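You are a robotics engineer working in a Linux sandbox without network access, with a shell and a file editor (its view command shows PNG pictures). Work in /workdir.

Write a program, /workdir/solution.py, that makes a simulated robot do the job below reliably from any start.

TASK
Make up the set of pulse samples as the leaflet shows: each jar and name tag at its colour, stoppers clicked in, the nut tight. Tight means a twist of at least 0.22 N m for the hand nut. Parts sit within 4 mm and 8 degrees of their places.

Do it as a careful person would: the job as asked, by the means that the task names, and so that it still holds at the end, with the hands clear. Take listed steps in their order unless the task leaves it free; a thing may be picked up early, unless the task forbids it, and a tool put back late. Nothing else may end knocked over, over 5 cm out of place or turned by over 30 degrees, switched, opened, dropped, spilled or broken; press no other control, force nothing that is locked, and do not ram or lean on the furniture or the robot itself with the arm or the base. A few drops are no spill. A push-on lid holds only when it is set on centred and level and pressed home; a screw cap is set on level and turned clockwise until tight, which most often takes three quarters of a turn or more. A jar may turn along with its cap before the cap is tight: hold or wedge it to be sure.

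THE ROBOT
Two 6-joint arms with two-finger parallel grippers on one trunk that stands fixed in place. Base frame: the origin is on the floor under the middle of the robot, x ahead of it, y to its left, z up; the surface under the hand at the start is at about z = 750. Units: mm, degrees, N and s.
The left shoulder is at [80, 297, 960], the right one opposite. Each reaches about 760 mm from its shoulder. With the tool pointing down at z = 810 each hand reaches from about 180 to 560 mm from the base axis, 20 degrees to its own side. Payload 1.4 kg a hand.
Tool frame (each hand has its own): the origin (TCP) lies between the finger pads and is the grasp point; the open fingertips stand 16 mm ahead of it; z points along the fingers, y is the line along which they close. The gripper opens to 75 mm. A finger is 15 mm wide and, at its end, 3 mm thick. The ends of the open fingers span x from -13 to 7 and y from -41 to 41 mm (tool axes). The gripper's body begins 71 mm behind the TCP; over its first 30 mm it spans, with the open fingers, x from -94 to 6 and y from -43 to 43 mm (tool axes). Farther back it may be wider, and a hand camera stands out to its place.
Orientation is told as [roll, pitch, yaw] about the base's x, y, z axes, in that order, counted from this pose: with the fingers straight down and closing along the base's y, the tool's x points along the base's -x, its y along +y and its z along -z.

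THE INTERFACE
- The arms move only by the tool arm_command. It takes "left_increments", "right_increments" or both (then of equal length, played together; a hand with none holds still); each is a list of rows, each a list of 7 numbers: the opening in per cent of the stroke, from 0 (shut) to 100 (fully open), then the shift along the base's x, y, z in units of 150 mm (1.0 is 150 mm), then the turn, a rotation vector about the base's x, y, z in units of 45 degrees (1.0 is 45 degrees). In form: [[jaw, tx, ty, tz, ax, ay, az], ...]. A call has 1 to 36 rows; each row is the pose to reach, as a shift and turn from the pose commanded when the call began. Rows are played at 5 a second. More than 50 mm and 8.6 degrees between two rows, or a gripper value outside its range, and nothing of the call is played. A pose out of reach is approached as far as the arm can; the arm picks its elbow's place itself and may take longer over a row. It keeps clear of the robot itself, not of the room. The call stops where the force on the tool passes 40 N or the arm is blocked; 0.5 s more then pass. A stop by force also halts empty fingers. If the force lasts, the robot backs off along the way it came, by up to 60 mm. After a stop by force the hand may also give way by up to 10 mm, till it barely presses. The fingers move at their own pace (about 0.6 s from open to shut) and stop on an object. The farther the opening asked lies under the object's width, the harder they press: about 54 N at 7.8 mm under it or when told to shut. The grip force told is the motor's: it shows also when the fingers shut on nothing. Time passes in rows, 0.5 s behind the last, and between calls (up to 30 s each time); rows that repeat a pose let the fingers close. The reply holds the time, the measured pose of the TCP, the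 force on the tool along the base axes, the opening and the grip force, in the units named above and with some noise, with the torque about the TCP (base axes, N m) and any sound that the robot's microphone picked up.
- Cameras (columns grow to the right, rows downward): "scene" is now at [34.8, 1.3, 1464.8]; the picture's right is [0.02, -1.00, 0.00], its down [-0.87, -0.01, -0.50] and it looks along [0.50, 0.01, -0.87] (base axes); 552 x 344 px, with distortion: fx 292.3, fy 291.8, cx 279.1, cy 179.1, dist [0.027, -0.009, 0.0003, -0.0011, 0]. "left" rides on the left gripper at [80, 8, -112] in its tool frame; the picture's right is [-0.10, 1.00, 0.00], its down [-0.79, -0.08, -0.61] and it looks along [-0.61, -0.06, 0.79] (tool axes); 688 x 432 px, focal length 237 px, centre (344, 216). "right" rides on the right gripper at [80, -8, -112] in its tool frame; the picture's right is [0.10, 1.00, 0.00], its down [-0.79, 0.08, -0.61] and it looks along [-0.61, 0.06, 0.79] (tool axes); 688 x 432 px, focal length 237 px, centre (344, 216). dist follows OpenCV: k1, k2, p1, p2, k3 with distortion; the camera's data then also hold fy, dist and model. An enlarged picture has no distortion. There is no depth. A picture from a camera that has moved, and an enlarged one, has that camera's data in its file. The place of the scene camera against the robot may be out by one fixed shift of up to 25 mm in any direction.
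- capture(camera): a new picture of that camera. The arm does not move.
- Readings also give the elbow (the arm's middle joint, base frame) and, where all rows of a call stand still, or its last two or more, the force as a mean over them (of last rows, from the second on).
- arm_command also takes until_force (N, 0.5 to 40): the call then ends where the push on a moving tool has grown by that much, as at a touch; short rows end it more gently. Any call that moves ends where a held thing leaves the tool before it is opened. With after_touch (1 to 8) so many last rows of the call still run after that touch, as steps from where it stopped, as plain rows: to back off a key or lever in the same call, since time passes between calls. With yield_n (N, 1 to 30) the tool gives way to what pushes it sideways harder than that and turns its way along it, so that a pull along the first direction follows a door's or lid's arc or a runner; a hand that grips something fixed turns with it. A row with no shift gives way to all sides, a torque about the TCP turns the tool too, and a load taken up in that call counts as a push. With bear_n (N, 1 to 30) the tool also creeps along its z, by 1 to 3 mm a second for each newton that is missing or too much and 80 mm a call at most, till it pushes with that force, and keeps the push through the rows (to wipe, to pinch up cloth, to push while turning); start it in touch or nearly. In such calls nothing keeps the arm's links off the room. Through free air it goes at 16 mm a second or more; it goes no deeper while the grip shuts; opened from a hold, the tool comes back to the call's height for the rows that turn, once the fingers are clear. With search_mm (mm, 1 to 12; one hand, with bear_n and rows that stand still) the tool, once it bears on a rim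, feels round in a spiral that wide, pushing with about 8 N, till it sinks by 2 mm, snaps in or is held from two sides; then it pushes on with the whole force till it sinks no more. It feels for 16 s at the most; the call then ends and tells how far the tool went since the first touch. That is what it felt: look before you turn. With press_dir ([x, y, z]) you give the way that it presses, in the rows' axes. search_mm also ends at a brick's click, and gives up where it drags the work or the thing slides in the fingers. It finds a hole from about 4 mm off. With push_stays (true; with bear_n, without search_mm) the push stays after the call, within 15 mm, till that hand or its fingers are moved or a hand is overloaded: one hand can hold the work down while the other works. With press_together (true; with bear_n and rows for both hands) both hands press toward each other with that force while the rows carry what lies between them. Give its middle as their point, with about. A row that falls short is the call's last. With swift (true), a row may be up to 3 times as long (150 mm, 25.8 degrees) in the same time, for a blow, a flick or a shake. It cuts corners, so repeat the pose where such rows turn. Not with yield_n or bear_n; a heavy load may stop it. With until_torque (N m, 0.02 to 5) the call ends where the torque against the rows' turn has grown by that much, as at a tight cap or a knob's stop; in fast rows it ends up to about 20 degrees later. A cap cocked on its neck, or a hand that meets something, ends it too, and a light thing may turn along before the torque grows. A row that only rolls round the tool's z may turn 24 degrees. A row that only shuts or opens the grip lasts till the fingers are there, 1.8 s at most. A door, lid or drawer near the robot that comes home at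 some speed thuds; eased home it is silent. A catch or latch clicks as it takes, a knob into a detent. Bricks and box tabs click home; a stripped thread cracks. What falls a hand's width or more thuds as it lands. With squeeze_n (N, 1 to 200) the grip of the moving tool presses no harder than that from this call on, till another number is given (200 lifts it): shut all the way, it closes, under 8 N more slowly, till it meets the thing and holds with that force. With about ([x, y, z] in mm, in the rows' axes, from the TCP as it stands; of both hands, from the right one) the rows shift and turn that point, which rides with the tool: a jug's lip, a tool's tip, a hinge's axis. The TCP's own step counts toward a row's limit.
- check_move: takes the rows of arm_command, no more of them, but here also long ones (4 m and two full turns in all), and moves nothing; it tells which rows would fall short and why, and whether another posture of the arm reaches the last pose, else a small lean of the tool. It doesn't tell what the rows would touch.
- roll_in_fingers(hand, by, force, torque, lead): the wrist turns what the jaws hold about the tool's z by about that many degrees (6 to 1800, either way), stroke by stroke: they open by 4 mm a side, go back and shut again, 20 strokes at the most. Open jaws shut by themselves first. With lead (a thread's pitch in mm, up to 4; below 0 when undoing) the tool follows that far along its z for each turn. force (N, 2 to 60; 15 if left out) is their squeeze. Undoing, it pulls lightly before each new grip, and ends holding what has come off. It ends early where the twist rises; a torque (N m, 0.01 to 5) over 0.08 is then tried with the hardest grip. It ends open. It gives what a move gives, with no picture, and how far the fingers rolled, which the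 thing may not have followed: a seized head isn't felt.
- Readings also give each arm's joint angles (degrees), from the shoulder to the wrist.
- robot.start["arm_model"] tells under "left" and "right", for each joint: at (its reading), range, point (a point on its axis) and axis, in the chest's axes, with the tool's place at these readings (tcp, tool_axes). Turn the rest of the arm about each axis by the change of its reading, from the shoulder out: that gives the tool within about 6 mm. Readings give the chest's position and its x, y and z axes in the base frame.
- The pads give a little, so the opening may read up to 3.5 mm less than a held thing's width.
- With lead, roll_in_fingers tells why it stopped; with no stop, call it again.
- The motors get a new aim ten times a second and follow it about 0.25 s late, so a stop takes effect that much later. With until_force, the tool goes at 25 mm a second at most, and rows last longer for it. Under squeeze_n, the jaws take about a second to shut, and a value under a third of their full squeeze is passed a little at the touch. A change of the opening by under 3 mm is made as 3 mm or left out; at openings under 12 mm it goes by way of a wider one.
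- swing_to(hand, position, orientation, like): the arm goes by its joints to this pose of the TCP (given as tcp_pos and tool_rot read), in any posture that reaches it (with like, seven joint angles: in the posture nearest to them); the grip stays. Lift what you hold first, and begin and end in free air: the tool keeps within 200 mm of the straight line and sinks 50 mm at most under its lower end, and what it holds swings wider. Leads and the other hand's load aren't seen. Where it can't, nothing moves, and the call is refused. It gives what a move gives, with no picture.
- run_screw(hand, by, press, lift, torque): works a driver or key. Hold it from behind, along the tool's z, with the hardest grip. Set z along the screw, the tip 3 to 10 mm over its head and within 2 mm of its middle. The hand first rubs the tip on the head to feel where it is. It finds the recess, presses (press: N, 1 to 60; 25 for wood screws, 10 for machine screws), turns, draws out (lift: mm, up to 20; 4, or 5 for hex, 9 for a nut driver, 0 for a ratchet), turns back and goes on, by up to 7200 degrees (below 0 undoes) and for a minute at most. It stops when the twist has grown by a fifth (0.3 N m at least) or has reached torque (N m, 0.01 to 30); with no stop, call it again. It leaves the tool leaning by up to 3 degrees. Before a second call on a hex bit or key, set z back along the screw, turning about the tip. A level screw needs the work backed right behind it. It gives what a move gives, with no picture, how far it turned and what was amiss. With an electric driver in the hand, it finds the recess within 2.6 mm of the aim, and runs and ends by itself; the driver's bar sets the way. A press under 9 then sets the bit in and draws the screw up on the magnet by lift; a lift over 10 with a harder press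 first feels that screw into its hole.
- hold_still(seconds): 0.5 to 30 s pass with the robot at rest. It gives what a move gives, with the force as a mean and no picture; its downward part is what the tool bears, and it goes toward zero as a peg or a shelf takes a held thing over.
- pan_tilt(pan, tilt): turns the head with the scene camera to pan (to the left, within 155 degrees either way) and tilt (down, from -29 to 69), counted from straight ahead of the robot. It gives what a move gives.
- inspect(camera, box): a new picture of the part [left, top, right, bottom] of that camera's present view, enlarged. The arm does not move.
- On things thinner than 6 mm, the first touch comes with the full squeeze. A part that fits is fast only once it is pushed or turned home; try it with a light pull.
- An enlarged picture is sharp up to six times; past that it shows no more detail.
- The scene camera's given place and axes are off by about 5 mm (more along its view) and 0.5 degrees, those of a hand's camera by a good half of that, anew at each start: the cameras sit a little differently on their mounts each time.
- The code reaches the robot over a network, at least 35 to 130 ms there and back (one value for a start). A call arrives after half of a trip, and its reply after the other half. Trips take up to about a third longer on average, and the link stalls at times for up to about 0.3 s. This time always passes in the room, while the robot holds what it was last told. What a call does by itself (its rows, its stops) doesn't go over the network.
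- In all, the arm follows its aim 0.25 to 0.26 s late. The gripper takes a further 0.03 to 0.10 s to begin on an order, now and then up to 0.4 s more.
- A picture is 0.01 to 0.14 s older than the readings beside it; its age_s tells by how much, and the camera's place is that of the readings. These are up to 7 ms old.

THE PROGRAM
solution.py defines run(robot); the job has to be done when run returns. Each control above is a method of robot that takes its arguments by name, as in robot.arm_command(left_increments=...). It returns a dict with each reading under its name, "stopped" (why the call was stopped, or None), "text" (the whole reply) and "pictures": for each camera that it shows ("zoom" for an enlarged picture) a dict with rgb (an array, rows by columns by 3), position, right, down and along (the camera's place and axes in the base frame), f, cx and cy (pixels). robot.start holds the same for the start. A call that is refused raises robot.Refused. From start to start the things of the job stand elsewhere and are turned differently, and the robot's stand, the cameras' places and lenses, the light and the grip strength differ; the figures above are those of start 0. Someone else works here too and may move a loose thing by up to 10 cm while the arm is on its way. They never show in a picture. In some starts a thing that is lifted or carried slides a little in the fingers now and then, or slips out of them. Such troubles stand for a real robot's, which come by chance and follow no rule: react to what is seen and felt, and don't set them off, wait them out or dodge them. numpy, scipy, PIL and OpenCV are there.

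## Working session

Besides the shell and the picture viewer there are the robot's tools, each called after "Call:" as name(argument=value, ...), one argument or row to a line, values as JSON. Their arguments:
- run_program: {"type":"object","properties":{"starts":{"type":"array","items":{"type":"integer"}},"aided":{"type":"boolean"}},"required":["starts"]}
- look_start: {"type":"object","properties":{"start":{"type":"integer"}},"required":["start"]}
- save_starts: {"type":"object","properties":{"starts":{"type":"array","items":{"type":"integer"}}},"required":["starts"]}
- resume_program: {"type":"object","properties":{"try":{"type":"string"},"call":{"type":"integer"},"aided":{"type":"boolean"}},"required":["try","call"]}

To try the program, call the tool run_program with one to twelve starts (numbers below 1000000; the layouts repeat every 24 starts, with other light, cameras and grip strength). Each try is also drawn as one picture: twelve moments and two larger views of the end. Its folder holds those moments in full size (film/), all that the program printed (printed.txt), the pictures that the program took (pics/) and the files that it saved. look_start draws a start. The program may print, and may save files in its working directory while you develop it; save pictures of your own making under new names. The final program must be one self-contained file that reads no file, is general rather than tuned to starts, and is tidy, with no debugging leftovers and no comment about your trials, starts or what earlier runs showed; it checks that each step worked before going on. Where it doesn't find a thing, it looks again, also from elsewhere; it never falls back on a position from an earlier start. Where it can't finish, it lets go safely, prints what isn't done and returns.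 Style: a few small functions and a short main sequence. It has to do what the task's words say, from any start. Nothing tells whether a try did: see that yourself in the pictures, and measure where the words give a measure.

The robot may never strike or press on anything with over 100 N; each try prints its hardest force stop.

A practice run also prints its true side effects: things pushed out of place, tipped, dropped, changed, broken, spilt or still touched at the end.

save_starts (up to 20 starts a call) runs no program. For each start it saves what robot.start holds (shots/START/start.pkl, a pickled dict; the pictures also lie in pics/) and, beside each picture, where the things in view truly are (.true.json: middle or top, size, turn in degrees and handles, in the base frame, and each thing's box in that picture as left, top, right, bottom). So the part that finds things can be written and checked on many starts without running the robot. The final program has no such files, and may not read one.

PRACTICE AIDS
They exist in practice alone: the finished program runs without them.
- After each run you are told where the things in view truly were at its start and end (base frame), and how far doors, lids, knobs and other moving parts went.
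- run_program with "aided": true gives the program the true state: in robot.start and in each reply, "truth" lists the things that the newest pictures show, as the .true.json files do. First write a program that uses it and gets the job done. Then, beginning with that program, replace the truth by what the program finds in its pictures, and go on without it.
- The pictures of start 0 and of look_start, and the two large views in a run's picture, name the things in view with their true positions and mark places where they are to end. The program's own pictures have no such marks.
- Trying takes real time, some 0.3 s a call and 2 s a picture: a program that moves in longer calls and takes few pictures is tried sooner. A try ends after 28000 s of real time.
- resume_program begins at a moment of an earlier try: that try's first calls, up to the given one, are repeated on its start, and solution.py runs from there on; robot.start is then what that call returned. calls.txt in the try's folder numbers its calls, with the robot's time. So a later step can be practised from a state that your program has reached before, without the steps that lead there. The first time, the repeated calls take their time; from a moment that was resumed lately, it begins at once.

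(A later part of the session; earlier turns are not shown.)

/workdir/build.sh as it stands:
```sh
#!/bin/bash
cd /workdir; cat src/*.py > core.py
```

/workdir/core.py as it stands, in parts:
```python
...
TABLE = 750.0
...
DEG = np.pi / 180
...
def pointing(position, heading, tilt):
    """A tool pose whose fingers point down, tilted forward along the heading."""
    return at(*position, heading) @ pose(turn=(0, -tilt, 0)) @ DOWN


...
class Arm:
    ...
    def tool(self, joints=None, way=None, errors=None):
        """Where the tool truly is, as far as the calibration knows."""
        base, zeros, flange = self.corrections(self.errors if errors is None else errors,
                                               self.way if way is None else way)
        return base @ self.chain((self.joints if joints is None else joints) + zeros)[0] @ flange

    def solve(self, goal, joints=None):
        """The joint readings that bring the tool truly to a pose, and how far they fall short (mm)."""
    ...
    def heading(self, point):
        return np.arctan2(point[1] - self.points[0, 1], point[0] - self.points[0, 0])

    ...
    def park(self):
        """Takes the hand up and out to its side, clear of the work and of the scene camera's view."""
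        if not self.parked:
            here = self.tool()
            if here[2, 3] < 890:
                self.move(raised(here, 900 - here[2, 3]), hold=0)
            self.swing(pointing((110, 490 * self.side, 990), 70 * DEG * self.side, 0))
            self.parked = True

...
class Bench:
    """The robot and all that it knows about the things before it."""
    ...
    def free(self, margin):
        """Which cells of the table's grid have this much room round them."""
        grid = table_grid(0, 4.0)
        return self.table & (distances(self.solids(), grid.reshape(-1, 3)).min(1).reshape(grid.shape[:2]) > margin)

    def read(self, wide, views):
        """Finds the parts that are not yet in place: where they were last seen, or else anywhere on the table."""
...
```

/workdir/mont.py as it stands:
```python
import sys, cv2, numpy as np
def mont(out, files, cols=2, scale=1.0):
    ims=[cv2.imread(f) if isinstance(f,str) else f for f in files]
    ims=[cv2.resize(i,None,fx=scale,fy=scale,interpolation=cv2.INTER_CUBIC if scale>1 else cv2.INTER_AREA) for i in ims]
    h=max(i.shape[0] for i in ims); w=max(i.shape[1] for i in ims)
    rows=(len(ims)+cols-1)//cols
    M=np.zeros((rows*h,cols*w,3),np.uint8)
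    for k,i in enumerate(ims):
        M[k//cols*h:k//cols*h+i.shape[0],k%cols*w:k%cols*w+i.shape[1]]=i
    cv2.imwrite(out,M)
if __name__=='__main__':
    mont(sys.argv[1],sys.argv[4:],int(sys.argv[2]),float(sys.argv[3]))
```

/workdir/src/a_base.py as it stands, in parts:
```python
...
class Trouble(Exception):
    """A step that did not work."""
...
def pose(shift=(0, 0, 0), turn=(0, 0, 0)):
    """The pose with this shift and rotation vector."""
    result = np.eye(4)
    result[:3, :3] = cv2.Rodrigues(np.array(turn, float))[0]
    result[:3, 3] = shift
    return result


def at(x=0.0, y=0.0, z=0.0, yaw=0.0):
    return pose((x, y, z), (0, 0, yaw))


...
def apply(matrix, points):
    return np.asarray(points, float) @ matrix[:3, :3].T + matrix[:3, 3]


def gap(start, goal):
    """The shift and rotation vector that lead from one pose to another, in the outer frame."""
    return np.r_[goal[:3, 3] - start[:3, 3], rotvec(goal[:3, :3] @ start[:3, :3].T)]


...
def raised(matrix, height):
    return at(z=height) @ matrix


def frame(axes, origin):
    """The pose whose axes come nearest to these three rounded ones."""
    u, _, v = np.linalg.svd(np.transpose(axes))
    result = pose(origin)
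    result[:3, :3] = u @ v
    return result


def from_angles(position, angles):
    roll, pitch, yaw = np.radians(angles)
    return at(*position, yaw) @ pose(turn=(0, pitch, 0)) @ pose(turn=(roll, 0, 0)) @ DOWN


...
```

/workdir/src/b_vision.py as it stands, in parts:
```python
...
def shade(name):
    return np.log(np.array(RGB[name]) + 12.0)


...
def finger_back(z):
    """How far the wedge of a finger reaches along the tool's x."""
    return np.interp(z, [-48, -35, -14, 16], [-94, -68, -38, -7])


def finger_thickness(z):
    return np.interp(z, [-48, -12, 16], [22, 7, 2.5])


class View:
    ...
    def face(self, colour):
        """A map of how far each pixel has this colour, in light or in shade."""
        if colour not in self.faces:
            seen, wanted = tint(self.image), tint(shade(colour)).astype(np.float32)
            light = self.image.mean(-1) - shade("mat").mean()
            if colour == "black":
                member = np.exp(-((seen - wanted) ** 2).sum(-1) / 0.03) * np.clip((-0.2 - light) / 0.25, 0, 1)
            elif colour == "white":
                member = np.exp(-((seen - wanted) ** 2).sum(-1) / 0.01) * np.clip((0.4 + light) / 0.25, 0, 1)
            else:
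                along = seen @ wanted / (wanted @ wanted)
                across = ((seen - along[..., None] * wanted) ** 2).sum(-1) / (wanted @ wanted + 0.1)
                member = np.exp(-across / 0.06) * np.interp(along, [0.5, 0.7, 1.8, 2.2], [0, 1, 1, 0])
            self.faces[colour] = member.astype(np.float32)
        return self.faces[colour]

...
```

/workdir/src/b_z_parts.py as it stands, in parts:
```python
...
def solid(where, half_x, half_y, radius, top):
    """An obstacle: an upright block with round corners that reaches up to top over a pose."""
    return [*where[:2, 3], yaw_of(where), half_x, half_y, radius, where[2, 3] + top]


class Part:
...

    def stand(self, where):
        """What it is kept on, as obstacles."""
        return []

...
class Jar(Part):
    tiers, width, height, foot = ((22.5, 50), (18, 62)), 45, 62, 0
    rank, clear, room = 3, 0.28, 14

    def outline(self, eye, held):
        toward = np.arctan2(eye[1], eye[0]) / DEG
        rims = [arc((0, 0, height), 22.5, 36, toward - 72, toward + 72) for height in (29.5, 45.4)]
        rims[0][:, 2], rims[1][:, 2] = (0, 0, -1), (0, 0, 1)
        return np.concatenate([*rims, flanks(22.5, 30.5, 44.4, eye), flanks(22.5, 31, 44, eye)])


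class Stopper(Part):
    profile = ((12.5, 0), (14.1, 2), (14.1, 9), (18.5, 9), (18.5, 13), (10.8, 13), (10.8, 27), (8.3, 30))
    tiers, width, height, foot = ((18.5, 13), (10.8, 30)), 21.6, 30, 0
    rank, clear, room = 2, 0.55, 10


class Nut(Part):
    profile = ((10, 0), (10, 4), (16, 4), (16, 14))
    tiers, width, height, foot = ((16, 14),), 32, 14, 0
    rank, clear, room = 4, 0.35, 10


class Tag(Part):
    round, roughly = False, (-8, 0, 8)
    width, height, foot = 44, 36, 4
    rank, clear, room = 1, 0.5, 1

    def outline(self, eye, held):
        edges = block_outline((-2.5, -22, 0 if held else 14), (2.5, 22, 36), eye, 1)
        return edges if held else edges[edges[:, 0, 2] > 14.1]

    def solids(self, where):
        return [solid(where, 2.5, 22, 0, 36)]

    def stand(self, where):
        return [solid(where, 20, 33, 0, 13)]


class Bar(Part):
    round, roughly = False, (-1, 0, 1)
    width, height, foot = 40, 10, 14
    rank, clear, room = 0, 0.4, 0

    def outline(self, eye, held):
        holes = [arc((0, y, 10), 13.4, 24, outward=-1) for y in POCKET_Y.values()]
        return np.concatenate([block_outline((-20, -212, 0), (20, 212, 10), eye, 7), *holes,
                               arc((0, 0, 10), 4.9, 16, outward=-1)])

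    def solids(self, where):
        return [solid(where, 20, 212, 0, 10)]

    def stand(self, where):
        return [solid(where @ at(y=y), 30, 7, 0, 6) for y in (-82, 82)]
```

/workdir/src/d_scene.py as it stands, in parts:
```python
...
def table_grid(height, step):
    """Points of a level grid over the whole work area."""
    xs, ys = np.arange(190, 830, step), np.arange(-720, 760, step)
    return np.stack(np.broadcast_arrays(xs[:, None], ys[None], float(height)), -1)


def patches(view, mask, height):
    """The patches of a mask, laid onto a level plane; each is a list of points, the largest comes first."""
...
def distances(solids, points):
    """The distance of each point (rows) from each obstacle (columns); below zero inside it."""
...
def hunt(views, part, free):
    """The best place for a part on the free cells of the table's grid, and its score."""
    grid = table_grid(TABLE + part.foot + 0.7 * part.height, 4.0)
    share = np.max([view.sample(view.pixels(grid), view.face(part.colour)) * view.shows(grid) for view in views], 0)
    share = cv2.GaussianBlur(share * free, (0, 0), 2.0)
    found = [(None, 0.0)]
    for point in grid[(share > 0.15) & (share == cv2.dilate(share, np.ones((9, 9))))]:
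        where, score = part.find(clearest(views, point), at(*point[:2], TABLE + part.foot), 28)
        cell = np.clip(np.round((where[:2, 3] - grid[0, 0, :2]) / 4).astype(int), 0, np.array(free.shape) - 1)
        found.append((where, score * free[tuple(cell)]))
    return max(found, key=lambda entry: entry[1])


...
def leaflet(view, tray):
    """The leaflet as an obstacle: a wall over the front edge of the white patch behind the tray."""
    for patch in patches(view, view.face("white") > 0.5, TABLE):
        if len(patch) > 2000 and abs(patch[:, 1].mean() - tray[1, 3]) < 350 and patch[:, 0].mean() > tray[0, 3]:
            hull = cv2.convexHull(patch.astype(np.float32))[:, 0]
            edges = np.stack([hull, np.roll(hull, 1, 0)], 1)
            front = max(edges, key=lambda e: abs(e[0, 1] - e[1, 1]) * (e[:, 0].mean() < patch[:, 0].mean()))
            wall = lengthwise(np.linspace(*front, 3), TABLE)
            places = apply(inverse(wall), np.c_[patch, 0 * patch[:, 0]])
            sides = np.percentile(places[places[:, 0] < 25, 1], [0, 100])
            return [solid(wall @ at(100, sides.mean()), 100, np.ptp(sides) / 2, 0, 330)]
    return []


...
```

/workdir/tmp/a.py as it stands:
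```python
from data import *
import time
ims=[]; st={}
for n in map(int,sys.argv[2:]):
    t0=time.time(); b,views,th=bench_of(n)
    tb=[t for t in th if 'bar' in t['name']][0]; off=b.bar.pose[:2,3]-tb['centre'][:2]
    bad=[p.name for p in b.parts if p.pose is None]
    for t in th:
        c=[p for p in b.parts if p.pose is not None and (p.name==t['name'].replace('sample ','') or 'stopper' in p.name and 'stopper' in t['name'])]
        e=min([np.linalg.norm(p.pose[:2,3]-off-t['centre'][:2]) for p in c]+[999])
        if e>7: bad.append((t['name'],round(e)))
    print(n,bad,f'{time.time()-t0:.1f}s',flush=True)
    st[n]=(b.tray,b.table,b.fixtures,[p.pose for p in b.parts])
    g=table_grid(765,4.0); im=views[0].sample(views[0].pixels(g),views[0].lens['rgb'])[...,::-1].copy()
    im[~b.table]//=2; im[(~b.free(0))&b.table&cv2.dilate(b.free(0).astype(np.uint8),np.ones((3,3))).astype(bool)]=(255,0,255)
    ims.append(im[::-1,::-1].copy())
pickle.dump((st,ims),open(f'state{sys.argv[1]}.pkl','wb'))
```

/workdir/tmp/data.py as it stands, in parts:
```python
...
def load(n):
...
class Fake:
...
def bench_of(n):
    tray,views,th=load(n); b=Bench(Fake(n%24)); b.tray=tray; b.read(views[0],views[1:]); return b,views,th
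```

View /workdir/tmp/m.png

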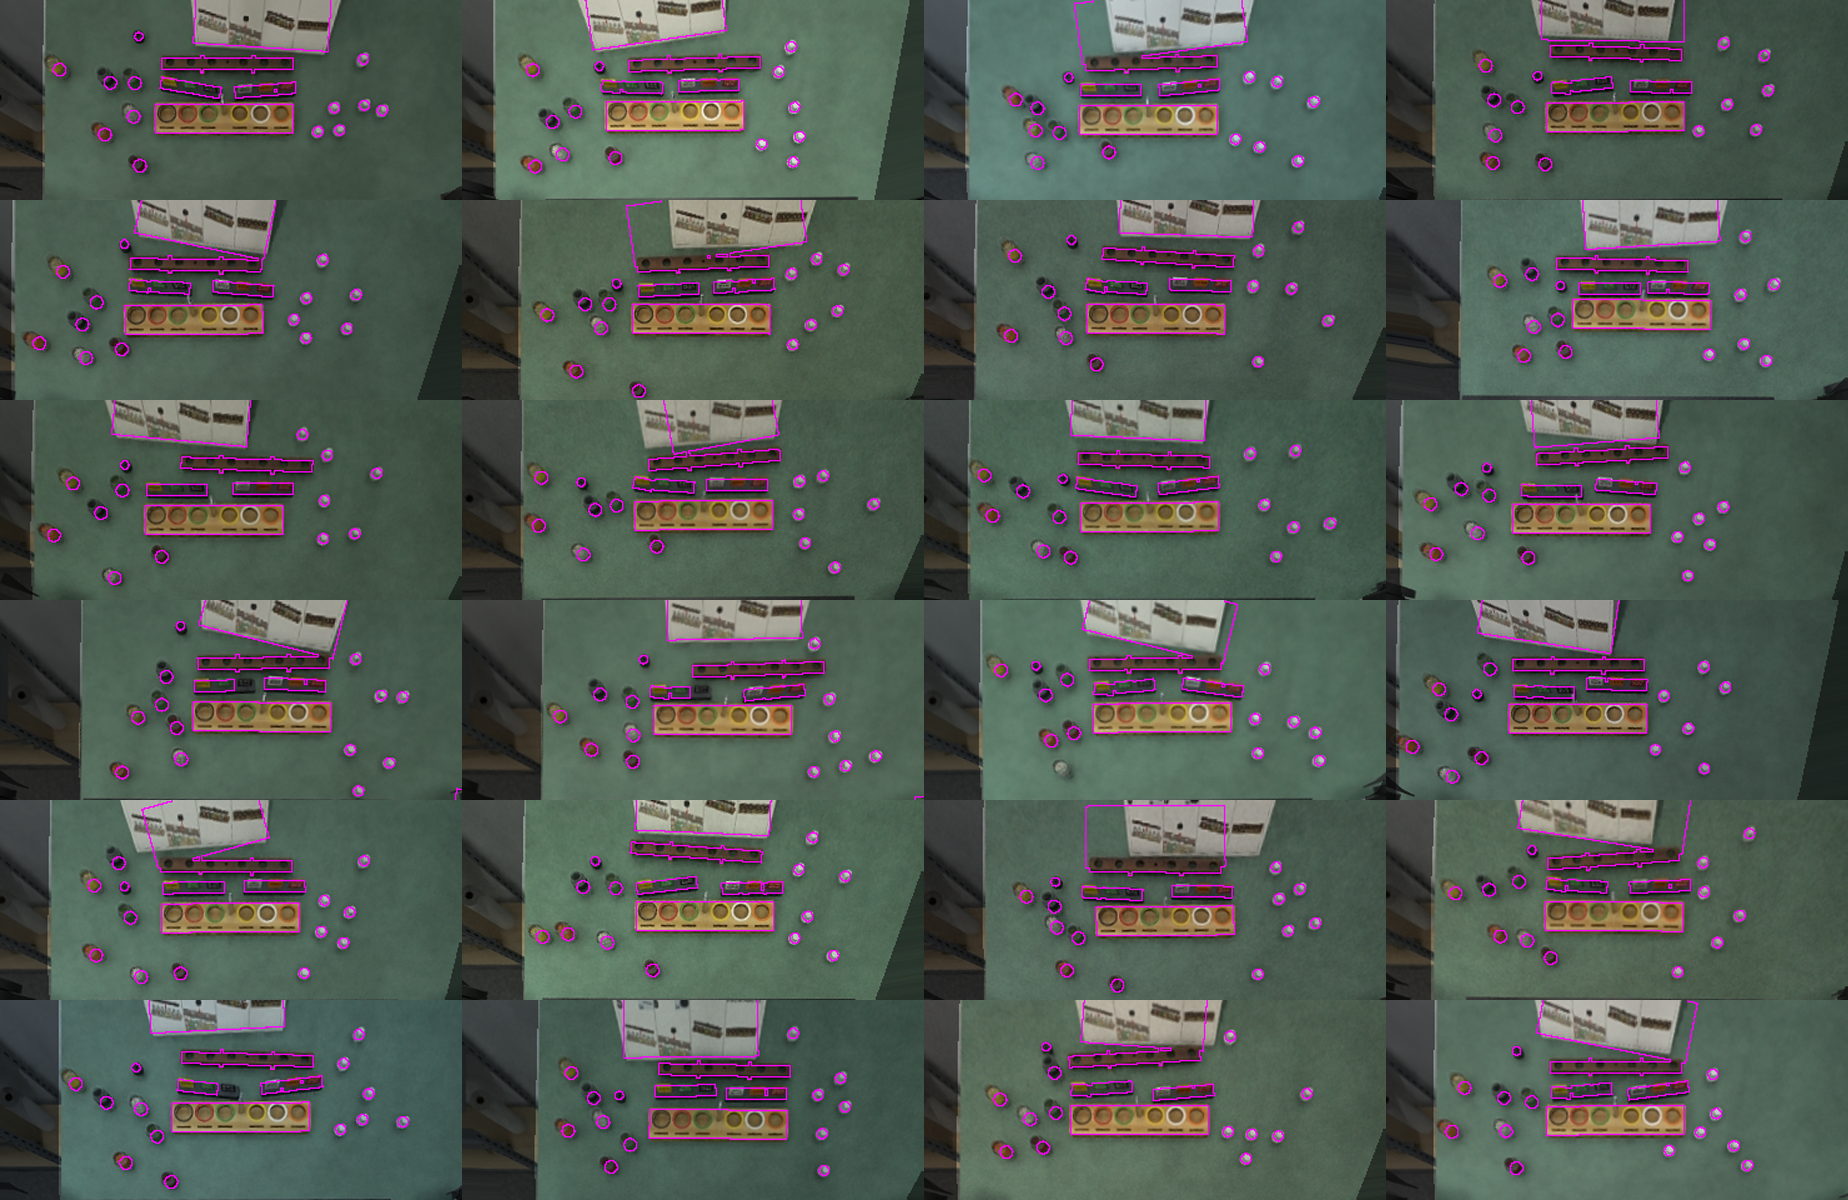

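```bash
cd /workdir && python3 - <<'EOF'
s=open('src/b_vision.py').read()
s=s.replace('''                member = np.exp(-((seen - wanted) ** 2).sum(-1) / 0.01) * np.clip((0.4 + light) / 0.25, 0, 1)
''','''                member = np.interp(np.linalg.norm(seen - wanted, axis=-1), [0.05, 0.12], [1, 0])
                member = np.maximum(member * np.clip((0.4 + light) / 0.25, 0, 1), member ** 0.3 * (light > 0.4))
''')
open('src/b_vision.py','w').write(s)
s=open('src/d_scene.py').read()
s=s.replace('''    for patch in patches(view, view.face("white") > 0.5, TABLE):''','''    paper = (view.face("white") > 0.3) & (view.image.mean(-1) > shade("mat").mean() + 0.15)
    for patch in patches(view, paper, TABLE):''')
s=s.replace("grid[(share > 0.15) &","grid[(share > 0.2) &")
open('src/d_scene.py','w').write(s)
s=open('src/c_arm.py').read()
s=s.replace("pointing((110, 490 * self.side, 990), 70 * DEG * self.side, 0)","pointing((60, 500 * self.side, 990), 85 * DEG * self.side, 0)")
open('src/c_arm.py','w').write(s)
EOF
./build.sh; cd tmp; sed -i 's/b.tray=tray; b.read/b.tray=tray; b.read/' data.py; cat >> data.py <<'EOF'
import core
_tt=core.table_top
def _t2(v):
    g=table_grid(0,4.0); return _tt(v)&~((g[...,0]<270)&(g[...,1]<-580))
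core.table_top=_t2
EOF
(OMP_NUM_THREADS=1 python3 a.py a $(seq 24 35) & OMP_NUM_THREADS=1 python3 a.py b $(seq 36 47); wait) | tr '\n' ';'; python3 -c "
from data import *
mont('m.png',[i[:110,80:300] for i in sum([pickle.load(open(f'state{k}.pkl','rb'))[1] for k in 'ab'],[])],6,1.25)"
```

```text
24 [] 7.5s;36 [] 7.6s;37 [] 6.7s;25 [] 8.1s;38 [('small stopper', 7)] 7.5s;26 [] 6.9s;39 [] 7.7s;27 [] 8.1s;40 [] 7.8s;28 [] 7.8s;41 [] 7.6s;29 [] 7.8s;42 [] 7.0s;30 [] 7.6s;31 [] 7.4s;43 [] 9.3s;44 [] 6.4s;32 [] 8.1s;45 [] 6.7s;33 [] 7.9s;46 [] 7.9s;34 [] 8.2s;47 [] 7.6s;35 [] 7.3s;
```

View /workdir/tmp/m.png

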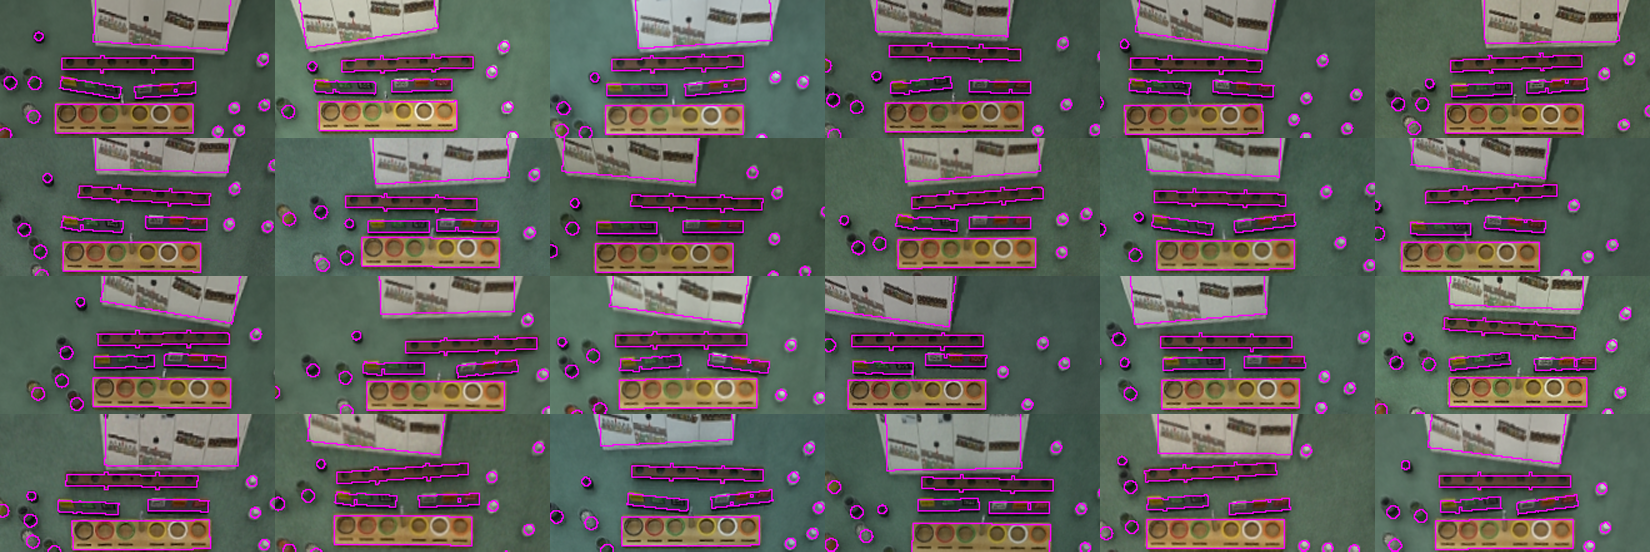

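```bash
cd /workdir
python3 - <<'EOF'
s=open('src/b_z_parts.py').read()
s=s.replace('''    def stand(self, where):
        """What it is kept on''','''    def grip(self, tilt, heading=0.0, lean=0.0, along=0.0):
        """The tool's pose in the part's frame, with the pads on the part and the fingertips over its ledge."""
        turn = pose(turn=(0, -lean * DEG, 0)) @ pointing((0, 0, 0), heading * DEG, tilt * DEG) @ at(z=-PAD)
        tips = apply(turn, [(x, 0, 16) for x in (-7, 6)])
        return at(0, along, max(self.waist, self.ledge + 1.7 - tips[:, 2].min())) @ turn

    def grips(self, side):
        """The ways to hold it, each after its cost."""
        return [(abs(tilt - 15) ** 1.5 / 12, self.grip(tilt)) for tilt in (15, 10, 20, 5, 25, 30, 35, 40, 45, 50)]

    def stand(self, where):
        """What it is kept on''')
s=s.replace("    rank, clear, room = 3, 0.28, 14\n","    rank, clear, room = 3, 0.28, 14\n    waist, ledge, play = 35, 0, 6\n")
s=s.replace("    rank, clear, room = 2, 0.55, 10\n","    rank, clear, room = 2, 0.55, 10\n    waist, ledge, play = 20, 13, 7\n")
s=s.replace("    rank, clear, room = 4, 0.35, 10\n","    rank, clear, room = 4, 0.35, 10\n    waist, ledge, play = 8, 0.5, 7\n")
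s=s.replace("    rank, clear, room = 1, 0.5, 1\n","    rank, clear, room = 1, 0.5, 1\n    waist, ledge, play = 26, 14, 5\n")
s=s.replace("    rank, clear, room = 0, 0.4, 0\n","    rank, clear, room = 0, 0.4, 0\n    waist, ledge, play = 5, -9, 5\n")
s=s.replace('''    def stand(self, where):
        return [solid(where @ at(y=y)''','''    def grips(self, side):
        return sorted([(abs(tilt - 20) / 6 + max(lean - 8, 0) ** 2 / 25 + along / 12,
                        self.grip(tilt, -90 * side, lean, along * side))
                       for tilt in (10, 20, 30, 40) for lean in (0, 8, 12, 16, 20, 24) for along in (0, 18, 36, 55, 83, 116)],
                      key=lambda entry: entry[0])

    def stand(self, where):
        return [solid(where @ at(y=y)''')
open('src/b_z_parts.py','w').write(s)
s=open('src/a_base.py').read()
s=s.replace("DOWN =","PAD = 10.0  # the spot of the pads that is laid on a part lies this far ahead of the TCP\nDOWN =",1)
open('src/a_base.py','w').write(s)
EOF
cat > src/f_plan.py <<'EOF'
# ---------------------------------------------------------------- planning

def gripper_points(opening):
    """Points on the outside of the fingers, the gripper's body and its camera, in the tool's frame."""
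    points = [(x, side * (opening / 2 + thickness), z) for z in np.linspace(-60, 16, 20) for side in (1, -1)
              for x in np.linspace(max(finger_back(z), -94), 6, int((6 - finger_back(z)) / 9) + 2)
              for thickness in (0, finger_thickness(z))]
    points += [(x, y, -62) for x in np.linspace(-94, 6, 9) for y in np.linspace(-45, 45, 9)]
    points += [(x, y, z) for x in (-94, 8) for y in np.linspace(-45, 45, 7) for z in (-85, -110, -135)]
    points += [(x, y, z) for x in (30, 50, 70, 88, 106) for y in (-26, -9, 9, 26) for z in (-140, -122 + 18 * (x > 60))]
    return np.array(points)


def strain(arm, tool):
    """How awkward a pose is for the arm; infinite where it, or the air over it, is out of reach."""
    joints, short = arm.solve(tool)
    if short > 0.1 or (np.minimum(joints - arm.limits[:, 0], arm.limits[:, 1] - joints) < 5 * DEG).any():
        return np.inf
    above, short = arm.solve(raised(tool, max(25, 865 - tool[2, 3])), joints)
    elbow = min(joints[2], above[2] + 10 * DEG) / DEG
    return np.inf if short > 0.1 or elbow < 22 else max(45 - elbow, 0) ** 2 / 80 + (joints[5] / DEG / 60) ** 2


def crowding(solids, points):
    """The cost of how near these points come to the obstacles and the table; infinite if they touch."""
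    room = np.r_[distances(solids, points).min(0), points[:, 2].min() - TABLE + 0.5]
    return np.inf if room.min() < 1 else (np.maximum(8 - room, 0) ** 2).sum() / 5


def stance(arm, part, grip, where, solids, points):
    """The cost of holding a part at a pose, and that pose; a round part is turned as suits best."""
    best = (np.inf, where)
    near = solids[distances(solids, np.array([[*where[:2, 3], 0]]))[0] < 200]
    near = near if len(near) else solids[:1]
    for turn in (0, 15, -15, 30, -30, 45, -45, 60, -60, 80, -80, 100, -100) if part.round else (0,):
        turned = at(*where[:3, 3], arm.heading(where[:3, 3]) + turn * DEG) if part.round else where
        cost = crowding(near, apply(turned @ grip, points))
        if cost + (turn / 70) ** 2 < best[0]:
            best = min(best, (cost + strain(arm, turned @ grip), turned), key=lambda entry: entry[0])
    return best


def best_carry(bench, part, start, goal, limit=np.inf):
    """The cheapest way to take a part from one pose to another: (cost, arm, grip, start, goal), or None."""
    solids, points, best = bench.solids(part), gripper_points(part.width + 2 * part.play), None
    for arm in bench.arms:
        for cost, grip in part.grips(arm.side):
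            ends = []
            for where in (goal, start):
                if cost < limit:
                    more, turned = stance(arm, part, grip, where, solids, points)
                    cost, ends = cost + more, [turned] + ends
            if cost < limit:
                limit, best = cost, (cost, arm, grip, *ends)
    return best


def rests(bench, part):
    """Places where a part may be set down between two holds."""
    if isinstance(part, Tag):
        slots = [bench.tray @ tag.home for tag in bench.tags]
        return [slot for slot in slots if distances(bench.solids(), raised(slot, 20)[None, :3, 3]).min() > 3]
    spots = table_grid(TABLE, 4.0)[bench.free(60)]
    aims = [(300, 0), (330, np.clip(part.pose[1, 3], -150, 150))] if part.round and len(spots) else []
    return [at(*spots[np.linalg.norm(spots[:, :2] - aim, axis=1).argmin()]) for aim in aims]


def plan(bench, part):
    """The next carry for a part: to its place or, where that is awkward, to a rest on the way."""
    goal = bench.tray @ part.home
    best = best_carry(bench, part, part.pose, goal)
    limit = best[0] - RELAY_COST if best else np.inf
    for rest in rests(bench, part) if limit > 0 else []:
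        if np.linalg.norm(gap(rest, part.pose)[:2]) > 50 and np.linalg.norm(gap(rest, goal)[:2]) > 5:
            first = best_carry(bench, part, part.pose, rest, limit)
            second = first and best_carry(bench, part, rest, goal, limit - first[0])
            if second:
                limit, best = first[0] + second[0], first
    if not best:
        raise Trouble(f"no hand can get at the {part.name}")
    return best[1:]


EOF
sed -i 's/^DOWN = /RELAY_COST = 10.0\nDOWN = /' src/a_base.py
./build.sh; cd tmp; cat >> data.py <<'EOF'
def state(n):
    st=pickle.load(open('/workdir/tmp/state%s.pkl'%('a' if n<36 else 'b'),'rb'))[0][n]
    b=Bench(Fake(n%24)); b.tray,b.table,b.fixtures=st[:3]
    for p,w in zip(b.parts,st[3]): p.pose=w
    return b
EOF
cat > plantest.py <<'EOF'
from data import *
import time
for n in map(int,sys.argv[1:]):
    b=state(n); t0=time.time(); out=[]
    L,R=b.arms
    far=lambda a,w: np.hypot(*(w[:2,3]-a.points[0,:2]))
    ps=sorted([p.pose for p in b.stoppers],key=lambda w:far(R,w))
    for p,w in zip(b.stoppers[::-1],ps): p.pose=w
    for p in sorted(b.jars,key=lambda p:far(L,p.pose))+b.stoppers[::-1]+b.tags+[b.bar,b.nut]:
        s=p.name[0] if not isinstance(p,Stopper) else 's'
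        for k in range(3):
            try: arm,grip,st,goal=plan(b,p)
            except Trouble: s+='!FAIL'; p.pose=b.tray@p.home; break
            pts=gripper_points(p.width+2*p.play); sol=b.solids(p)
            cl=[]
            for w in (st,goal):
                d=distances(sol,apply(w@grip,pts)).min(0); d=np.sort(d)
                cl.append(d[int(w is goal and p is b.nut)])
            tilt=np.degrees(np.arccos(-grip[2,2]))
            s+=f' {arm.name[0].upper()}{tilt:.0f}'+(f'({cl[0]:.0f},{cl[1]:.0f})' if min(cl)<4 else '')
            if p is b.bar: s+=f' lean{np.degrees(np.arcsin(abs(grip[2,1]))):.0f} y{(grip@at(z=PAD))[1,3]:.0f} tab{apply(st@grip,pts)[:,2].min()-TABLE:.1f}'
            p.pose=goal
            if np.linalg.norm(gap(goal,b.tray@p.home)[:3])<1: break
        out.append(s)
    print(n,'|'.join(out),f'{time.time()-t0:.0f}s',flush=True)
EOF
(OMP_NUM_THREADS=1 python3 plantest.py $(seq 24 35) & OMP_NUM_THREADS=1 python3 plantest.py $(seq 36 47); wait) | sort
```

```text
24 r L15|o L30|w L20|g L15|b L15|y L35(205,2)|s R15|s R15|s R15|s R25|s R35|s R45|b L15|r R15 L15|g L20(5,3)|y L20(5,3)|w R20|o R15|k L43 lean16 y0 tab2.6|h L45 17s
25 r L15|w L15|o L25|b L15|g L15|y L30|s R15|s R15|s R15|s R30|s R40|s R35 L15|b L15|r R20 L15|g L20(5,3)|y L20(5,3)|w L25|o R25|k L43 lean16 y0 tab2.5|h L35 16s
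26 w L20|r L15|g L15|y L15|b L15|o L30|s R15|s R15|s R15|s R20|s R30|s R15 L15|b L15|r R35|g L20(5,3)|y L20(5,3)|w R20|o R15|k L43 lean16 y0 tab2.6|h L15 12s
27 r L15|o L35|w L25|g L15|b L15|y L25|s R15|s R15|s R15|s R20|s R35|s R45|b L25|r R30|g L20(5,3)|y L20(5,3)|w R20|o R15|k R44(15,2) lean20 y-116 tab1.1|h L15 14s
28 r L15|w L15|b L15|o L15|g L15|y L30|s R15|s R15|s R20|s R15 L15|s R15 L15|s R25 L15|b L15|r R15 L15|g L20(5,3)|y L20(5,3)|w L20|o R25|k L32 lean12 y0 tab4.7|h L40 16s
29 r L15|o L15 R15|w L30|g L15|b L15|y L20|s R15|s R15|s R15|s R15|s R25|s R35|b L25|r R20|g L20(5,3)|y L20(5,3)|w R20|o R15|k L43 lean16 y18 tab2.6|h L15 11s
30 r L15|w L25|o L35|g L15|b L15|y L35(121,2)|s R15|s R15|s R15|s R20|s R35|s!FAIL|b L20|r R30|g L20(5,3)|y L20(5,3)|w R20|o R15|k R44 lean20 y0 tab1.0|h L40 18s
31 o L15 R15|r L15|w L15 R15|g L15|y L30(37,3)|b L15|s R15|s R15|s R15|s R15|s R20|s R45|b L30|r R15|g L20(5,3)|y L30|w R15|o R10|k R43 lean16 y0 tab2.4|h L20 14s
32 w L15|r L15|b L15|o L25|g L15|y L20|s R15|s R15|s R15|s R30|s R40|s R50|b L15|r R15 L15|g L20(5,3)|y L20(5,3)|w R25|o R15|k R43 lean16 y0 tab2.6|h L25 14s
33 w L30|r L15|b L15|o L15 R15|g L15|y L25|s R15|s R15|s R15|s R15|s R25|s R35|b L20|r R20|g L20(5,3)|y L20(5,3)|w R20|o R15|k R44 lean20 y0 tab0.6|h L15 13s
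34 r L15|w L20|g L15|o L35|b L15|y L30|s R15|s R15|s R15|s R25|s R35|s R45|b L15|r R35|g L20(5,3)|y L20(5,3)|w R25|o R20|k L43 lean16 y18 tab2.5|h L15 14s
35 r L15|w L15|o L15|g L15|b L15|y L20|s R15|s R15|s R20|s R15 L15|s R15 L15|s R25 L15|b L15|r R20 L15|g L20(5,3)|y L20(5,3)|w L20|o R30|k L43 lean16 y18 tab2.6|h L25 15s
36 o L15 R15|w R20|r L15|y L15 R15|g L15|b L15|s R15|s R15|s R15|s R15|s R15|s R30|b R25|r R15|g L30|y L30|w R15|o R15|k R34 lean16 y0 tab3.2|h!FAIL 15s
37 r L15|o L15 R15|w R35|y L30(70,3)|g L15|b L15|s R15|s R15|s R15|s R15|s R15|s R45|b L25|r R15|g L20(5,3)|y L30|w R15|o R10|k R23 lean12 y0 tab5.1|h L30 14s
38 w L30|o L15 R15|r L15|b L15|g L15|y L30|s R15|s R15|s R15|s R15|s R25|s R35|b L25|r R25|g L20(5,3)|y L20(5,3)|w R20|o R10|k L43 lean16 y0 tab2.5|h L25 13s
39 r L15|w L15|b L15|o L15|y L25|g L25|s R15|s L15|s R25|s R15 L15|s R15 L15|s R20 L15|b L15|r L35|g L20(5,3)|y L20(5,3)|w L20|o L25|k L32 lean12 y0 tab4.8|h L15 14s
40 w L25|r L15|o L35|g L15|y L15|b L25|s R15|s R15|s R15|s R20|s R30|s R40|b L20|r R30|g L20(5,3)|y L20(5,3)|w R20|o R15|k L41 lean12 y18 tab4.4|h L15 11s
41 r L15|w L30|o L15 R15|y L20|g L15|b L15|s R15|s R15|s R15|s R20|s R25|s R45|b L25|r R20|g L20(5,3)|y L20(5,3)|w R15|o R10|k R43(15,3) lean16 y-116 tab2.7|h L25 14s
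42 o L15 R15|r L15|g L15|w L30|b L15|y L20|s R15|s R15|s R15|s R15|s R25|s R35|b L15|r R20|g L20(5,3)|y L20(5,3)|w R15|o R10|k L43 lean16 y0 tab2.7|h L15 11s
43 r L15|w L25|o L35|b L15|g L15|y L15|s R15|s R15|s R15|s R20|s R35|s R45|b L20|r R35|g L20(5,3)|y L20(5,3)|w R20|o R15|k L43 lean16 y18 tab2.6|h L35 12s
44 r L15|o L15 R15|g L15|w L30|b L15|y L20|s R15|s R15|s R15|s R15|s R25|s R45|b L20|r R20|g L20(5,3)|y L20(5,3)|w R15|o R15|k R43 lean16 y-18 tab2.7|h L20 14s
45 r L15|g L15|o L15 R15|w L35|b L15|y L25|s R15|s R15|s R15|s R15|s R20|s R45|b R25|r R15|g L20(5,3)|y L20(5,3)|w R15|o R10|k R41 lean8 y0 tab5.9|h L20 12s
46 r L15|o L25|w L15|g L15|y L15|b L20|s R15|s R15|s R15|s R25|s R35|s R50(3,6)|b L15|r R15 L15|g L20(5,3)|y L20(5,3)|w R20|o R15|k L43 lean16 y0 tab2.5|h L35 12s
47 r L15|w L20|o L35|g L15|b L15|y L15|s R15|s R15|s R15|s R20|s R30|s R15 L15|b L20|r R30|g L20(5,3)|y L20(5,3)|w R15|o R15|k L41 lean12 y18 tab4.3|h L35 13s
```

```bash
cd /workdir/tmp; cat > a.py <<'EOF'
from data import *
out=[]
for n in range(24,48):
    b=state(n); th=load(n)[2]; tb=[t for t in th if 'bar' in t['name']][0]; off=b.bar.pose[:2,3]-tb['centre'][:2]
    L,R=b.arms; far=lambda a,w: np.hypot(*(w[:2,3]-off-a.points[0,:2]))
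    s=max(b.stoppers,key=lambda p:far(R,p.pose))
    out.append(f'{n}: s{far(R,s.pose):.0f} n{far(L,b.nut.pose):.0f}')
print(' | '.join(out))
L=pickle.load(open('/workdir/runs/008_start0/log.pkl','rb'))
ims=[]
for r,z in L[1]:
    T=from_angles(r['right_tcp_pos'],r['right_tool_rot']); im=cv2.resize(z['rgb'][...,::-1],None,fx=1.6,fy=1.6,interpolation=cv2.INTER_CUBIC)
    ims.append(cv2.convertScaleAbs(im,alpha=2.0))
mont('m.png',ims[1:],2,1)
EOF
python3 a.py
```

```text
24: s589 n649 | 25: s610 n547 | 26: s525 n524 | 27: s626 n521 | 28: s577 n632 | 29: s587 n504 | 30: s695 n641 | 31: s646 n492 | 32: s668 n567 | 33: s525 n499 | 34: s616 n509 | 35: s562 n568 | 36: s580 n688 | 37: s636 n593 | 38: s546 n560 | 39: s555 n492 | 40: s579 n494 | 41: s643 n565 | 42: s566 n514 | 43: s661 n600 | 44: s661 n545 | 45: s678 n482 | 46: s662 n628 | 47: s536 n612
```

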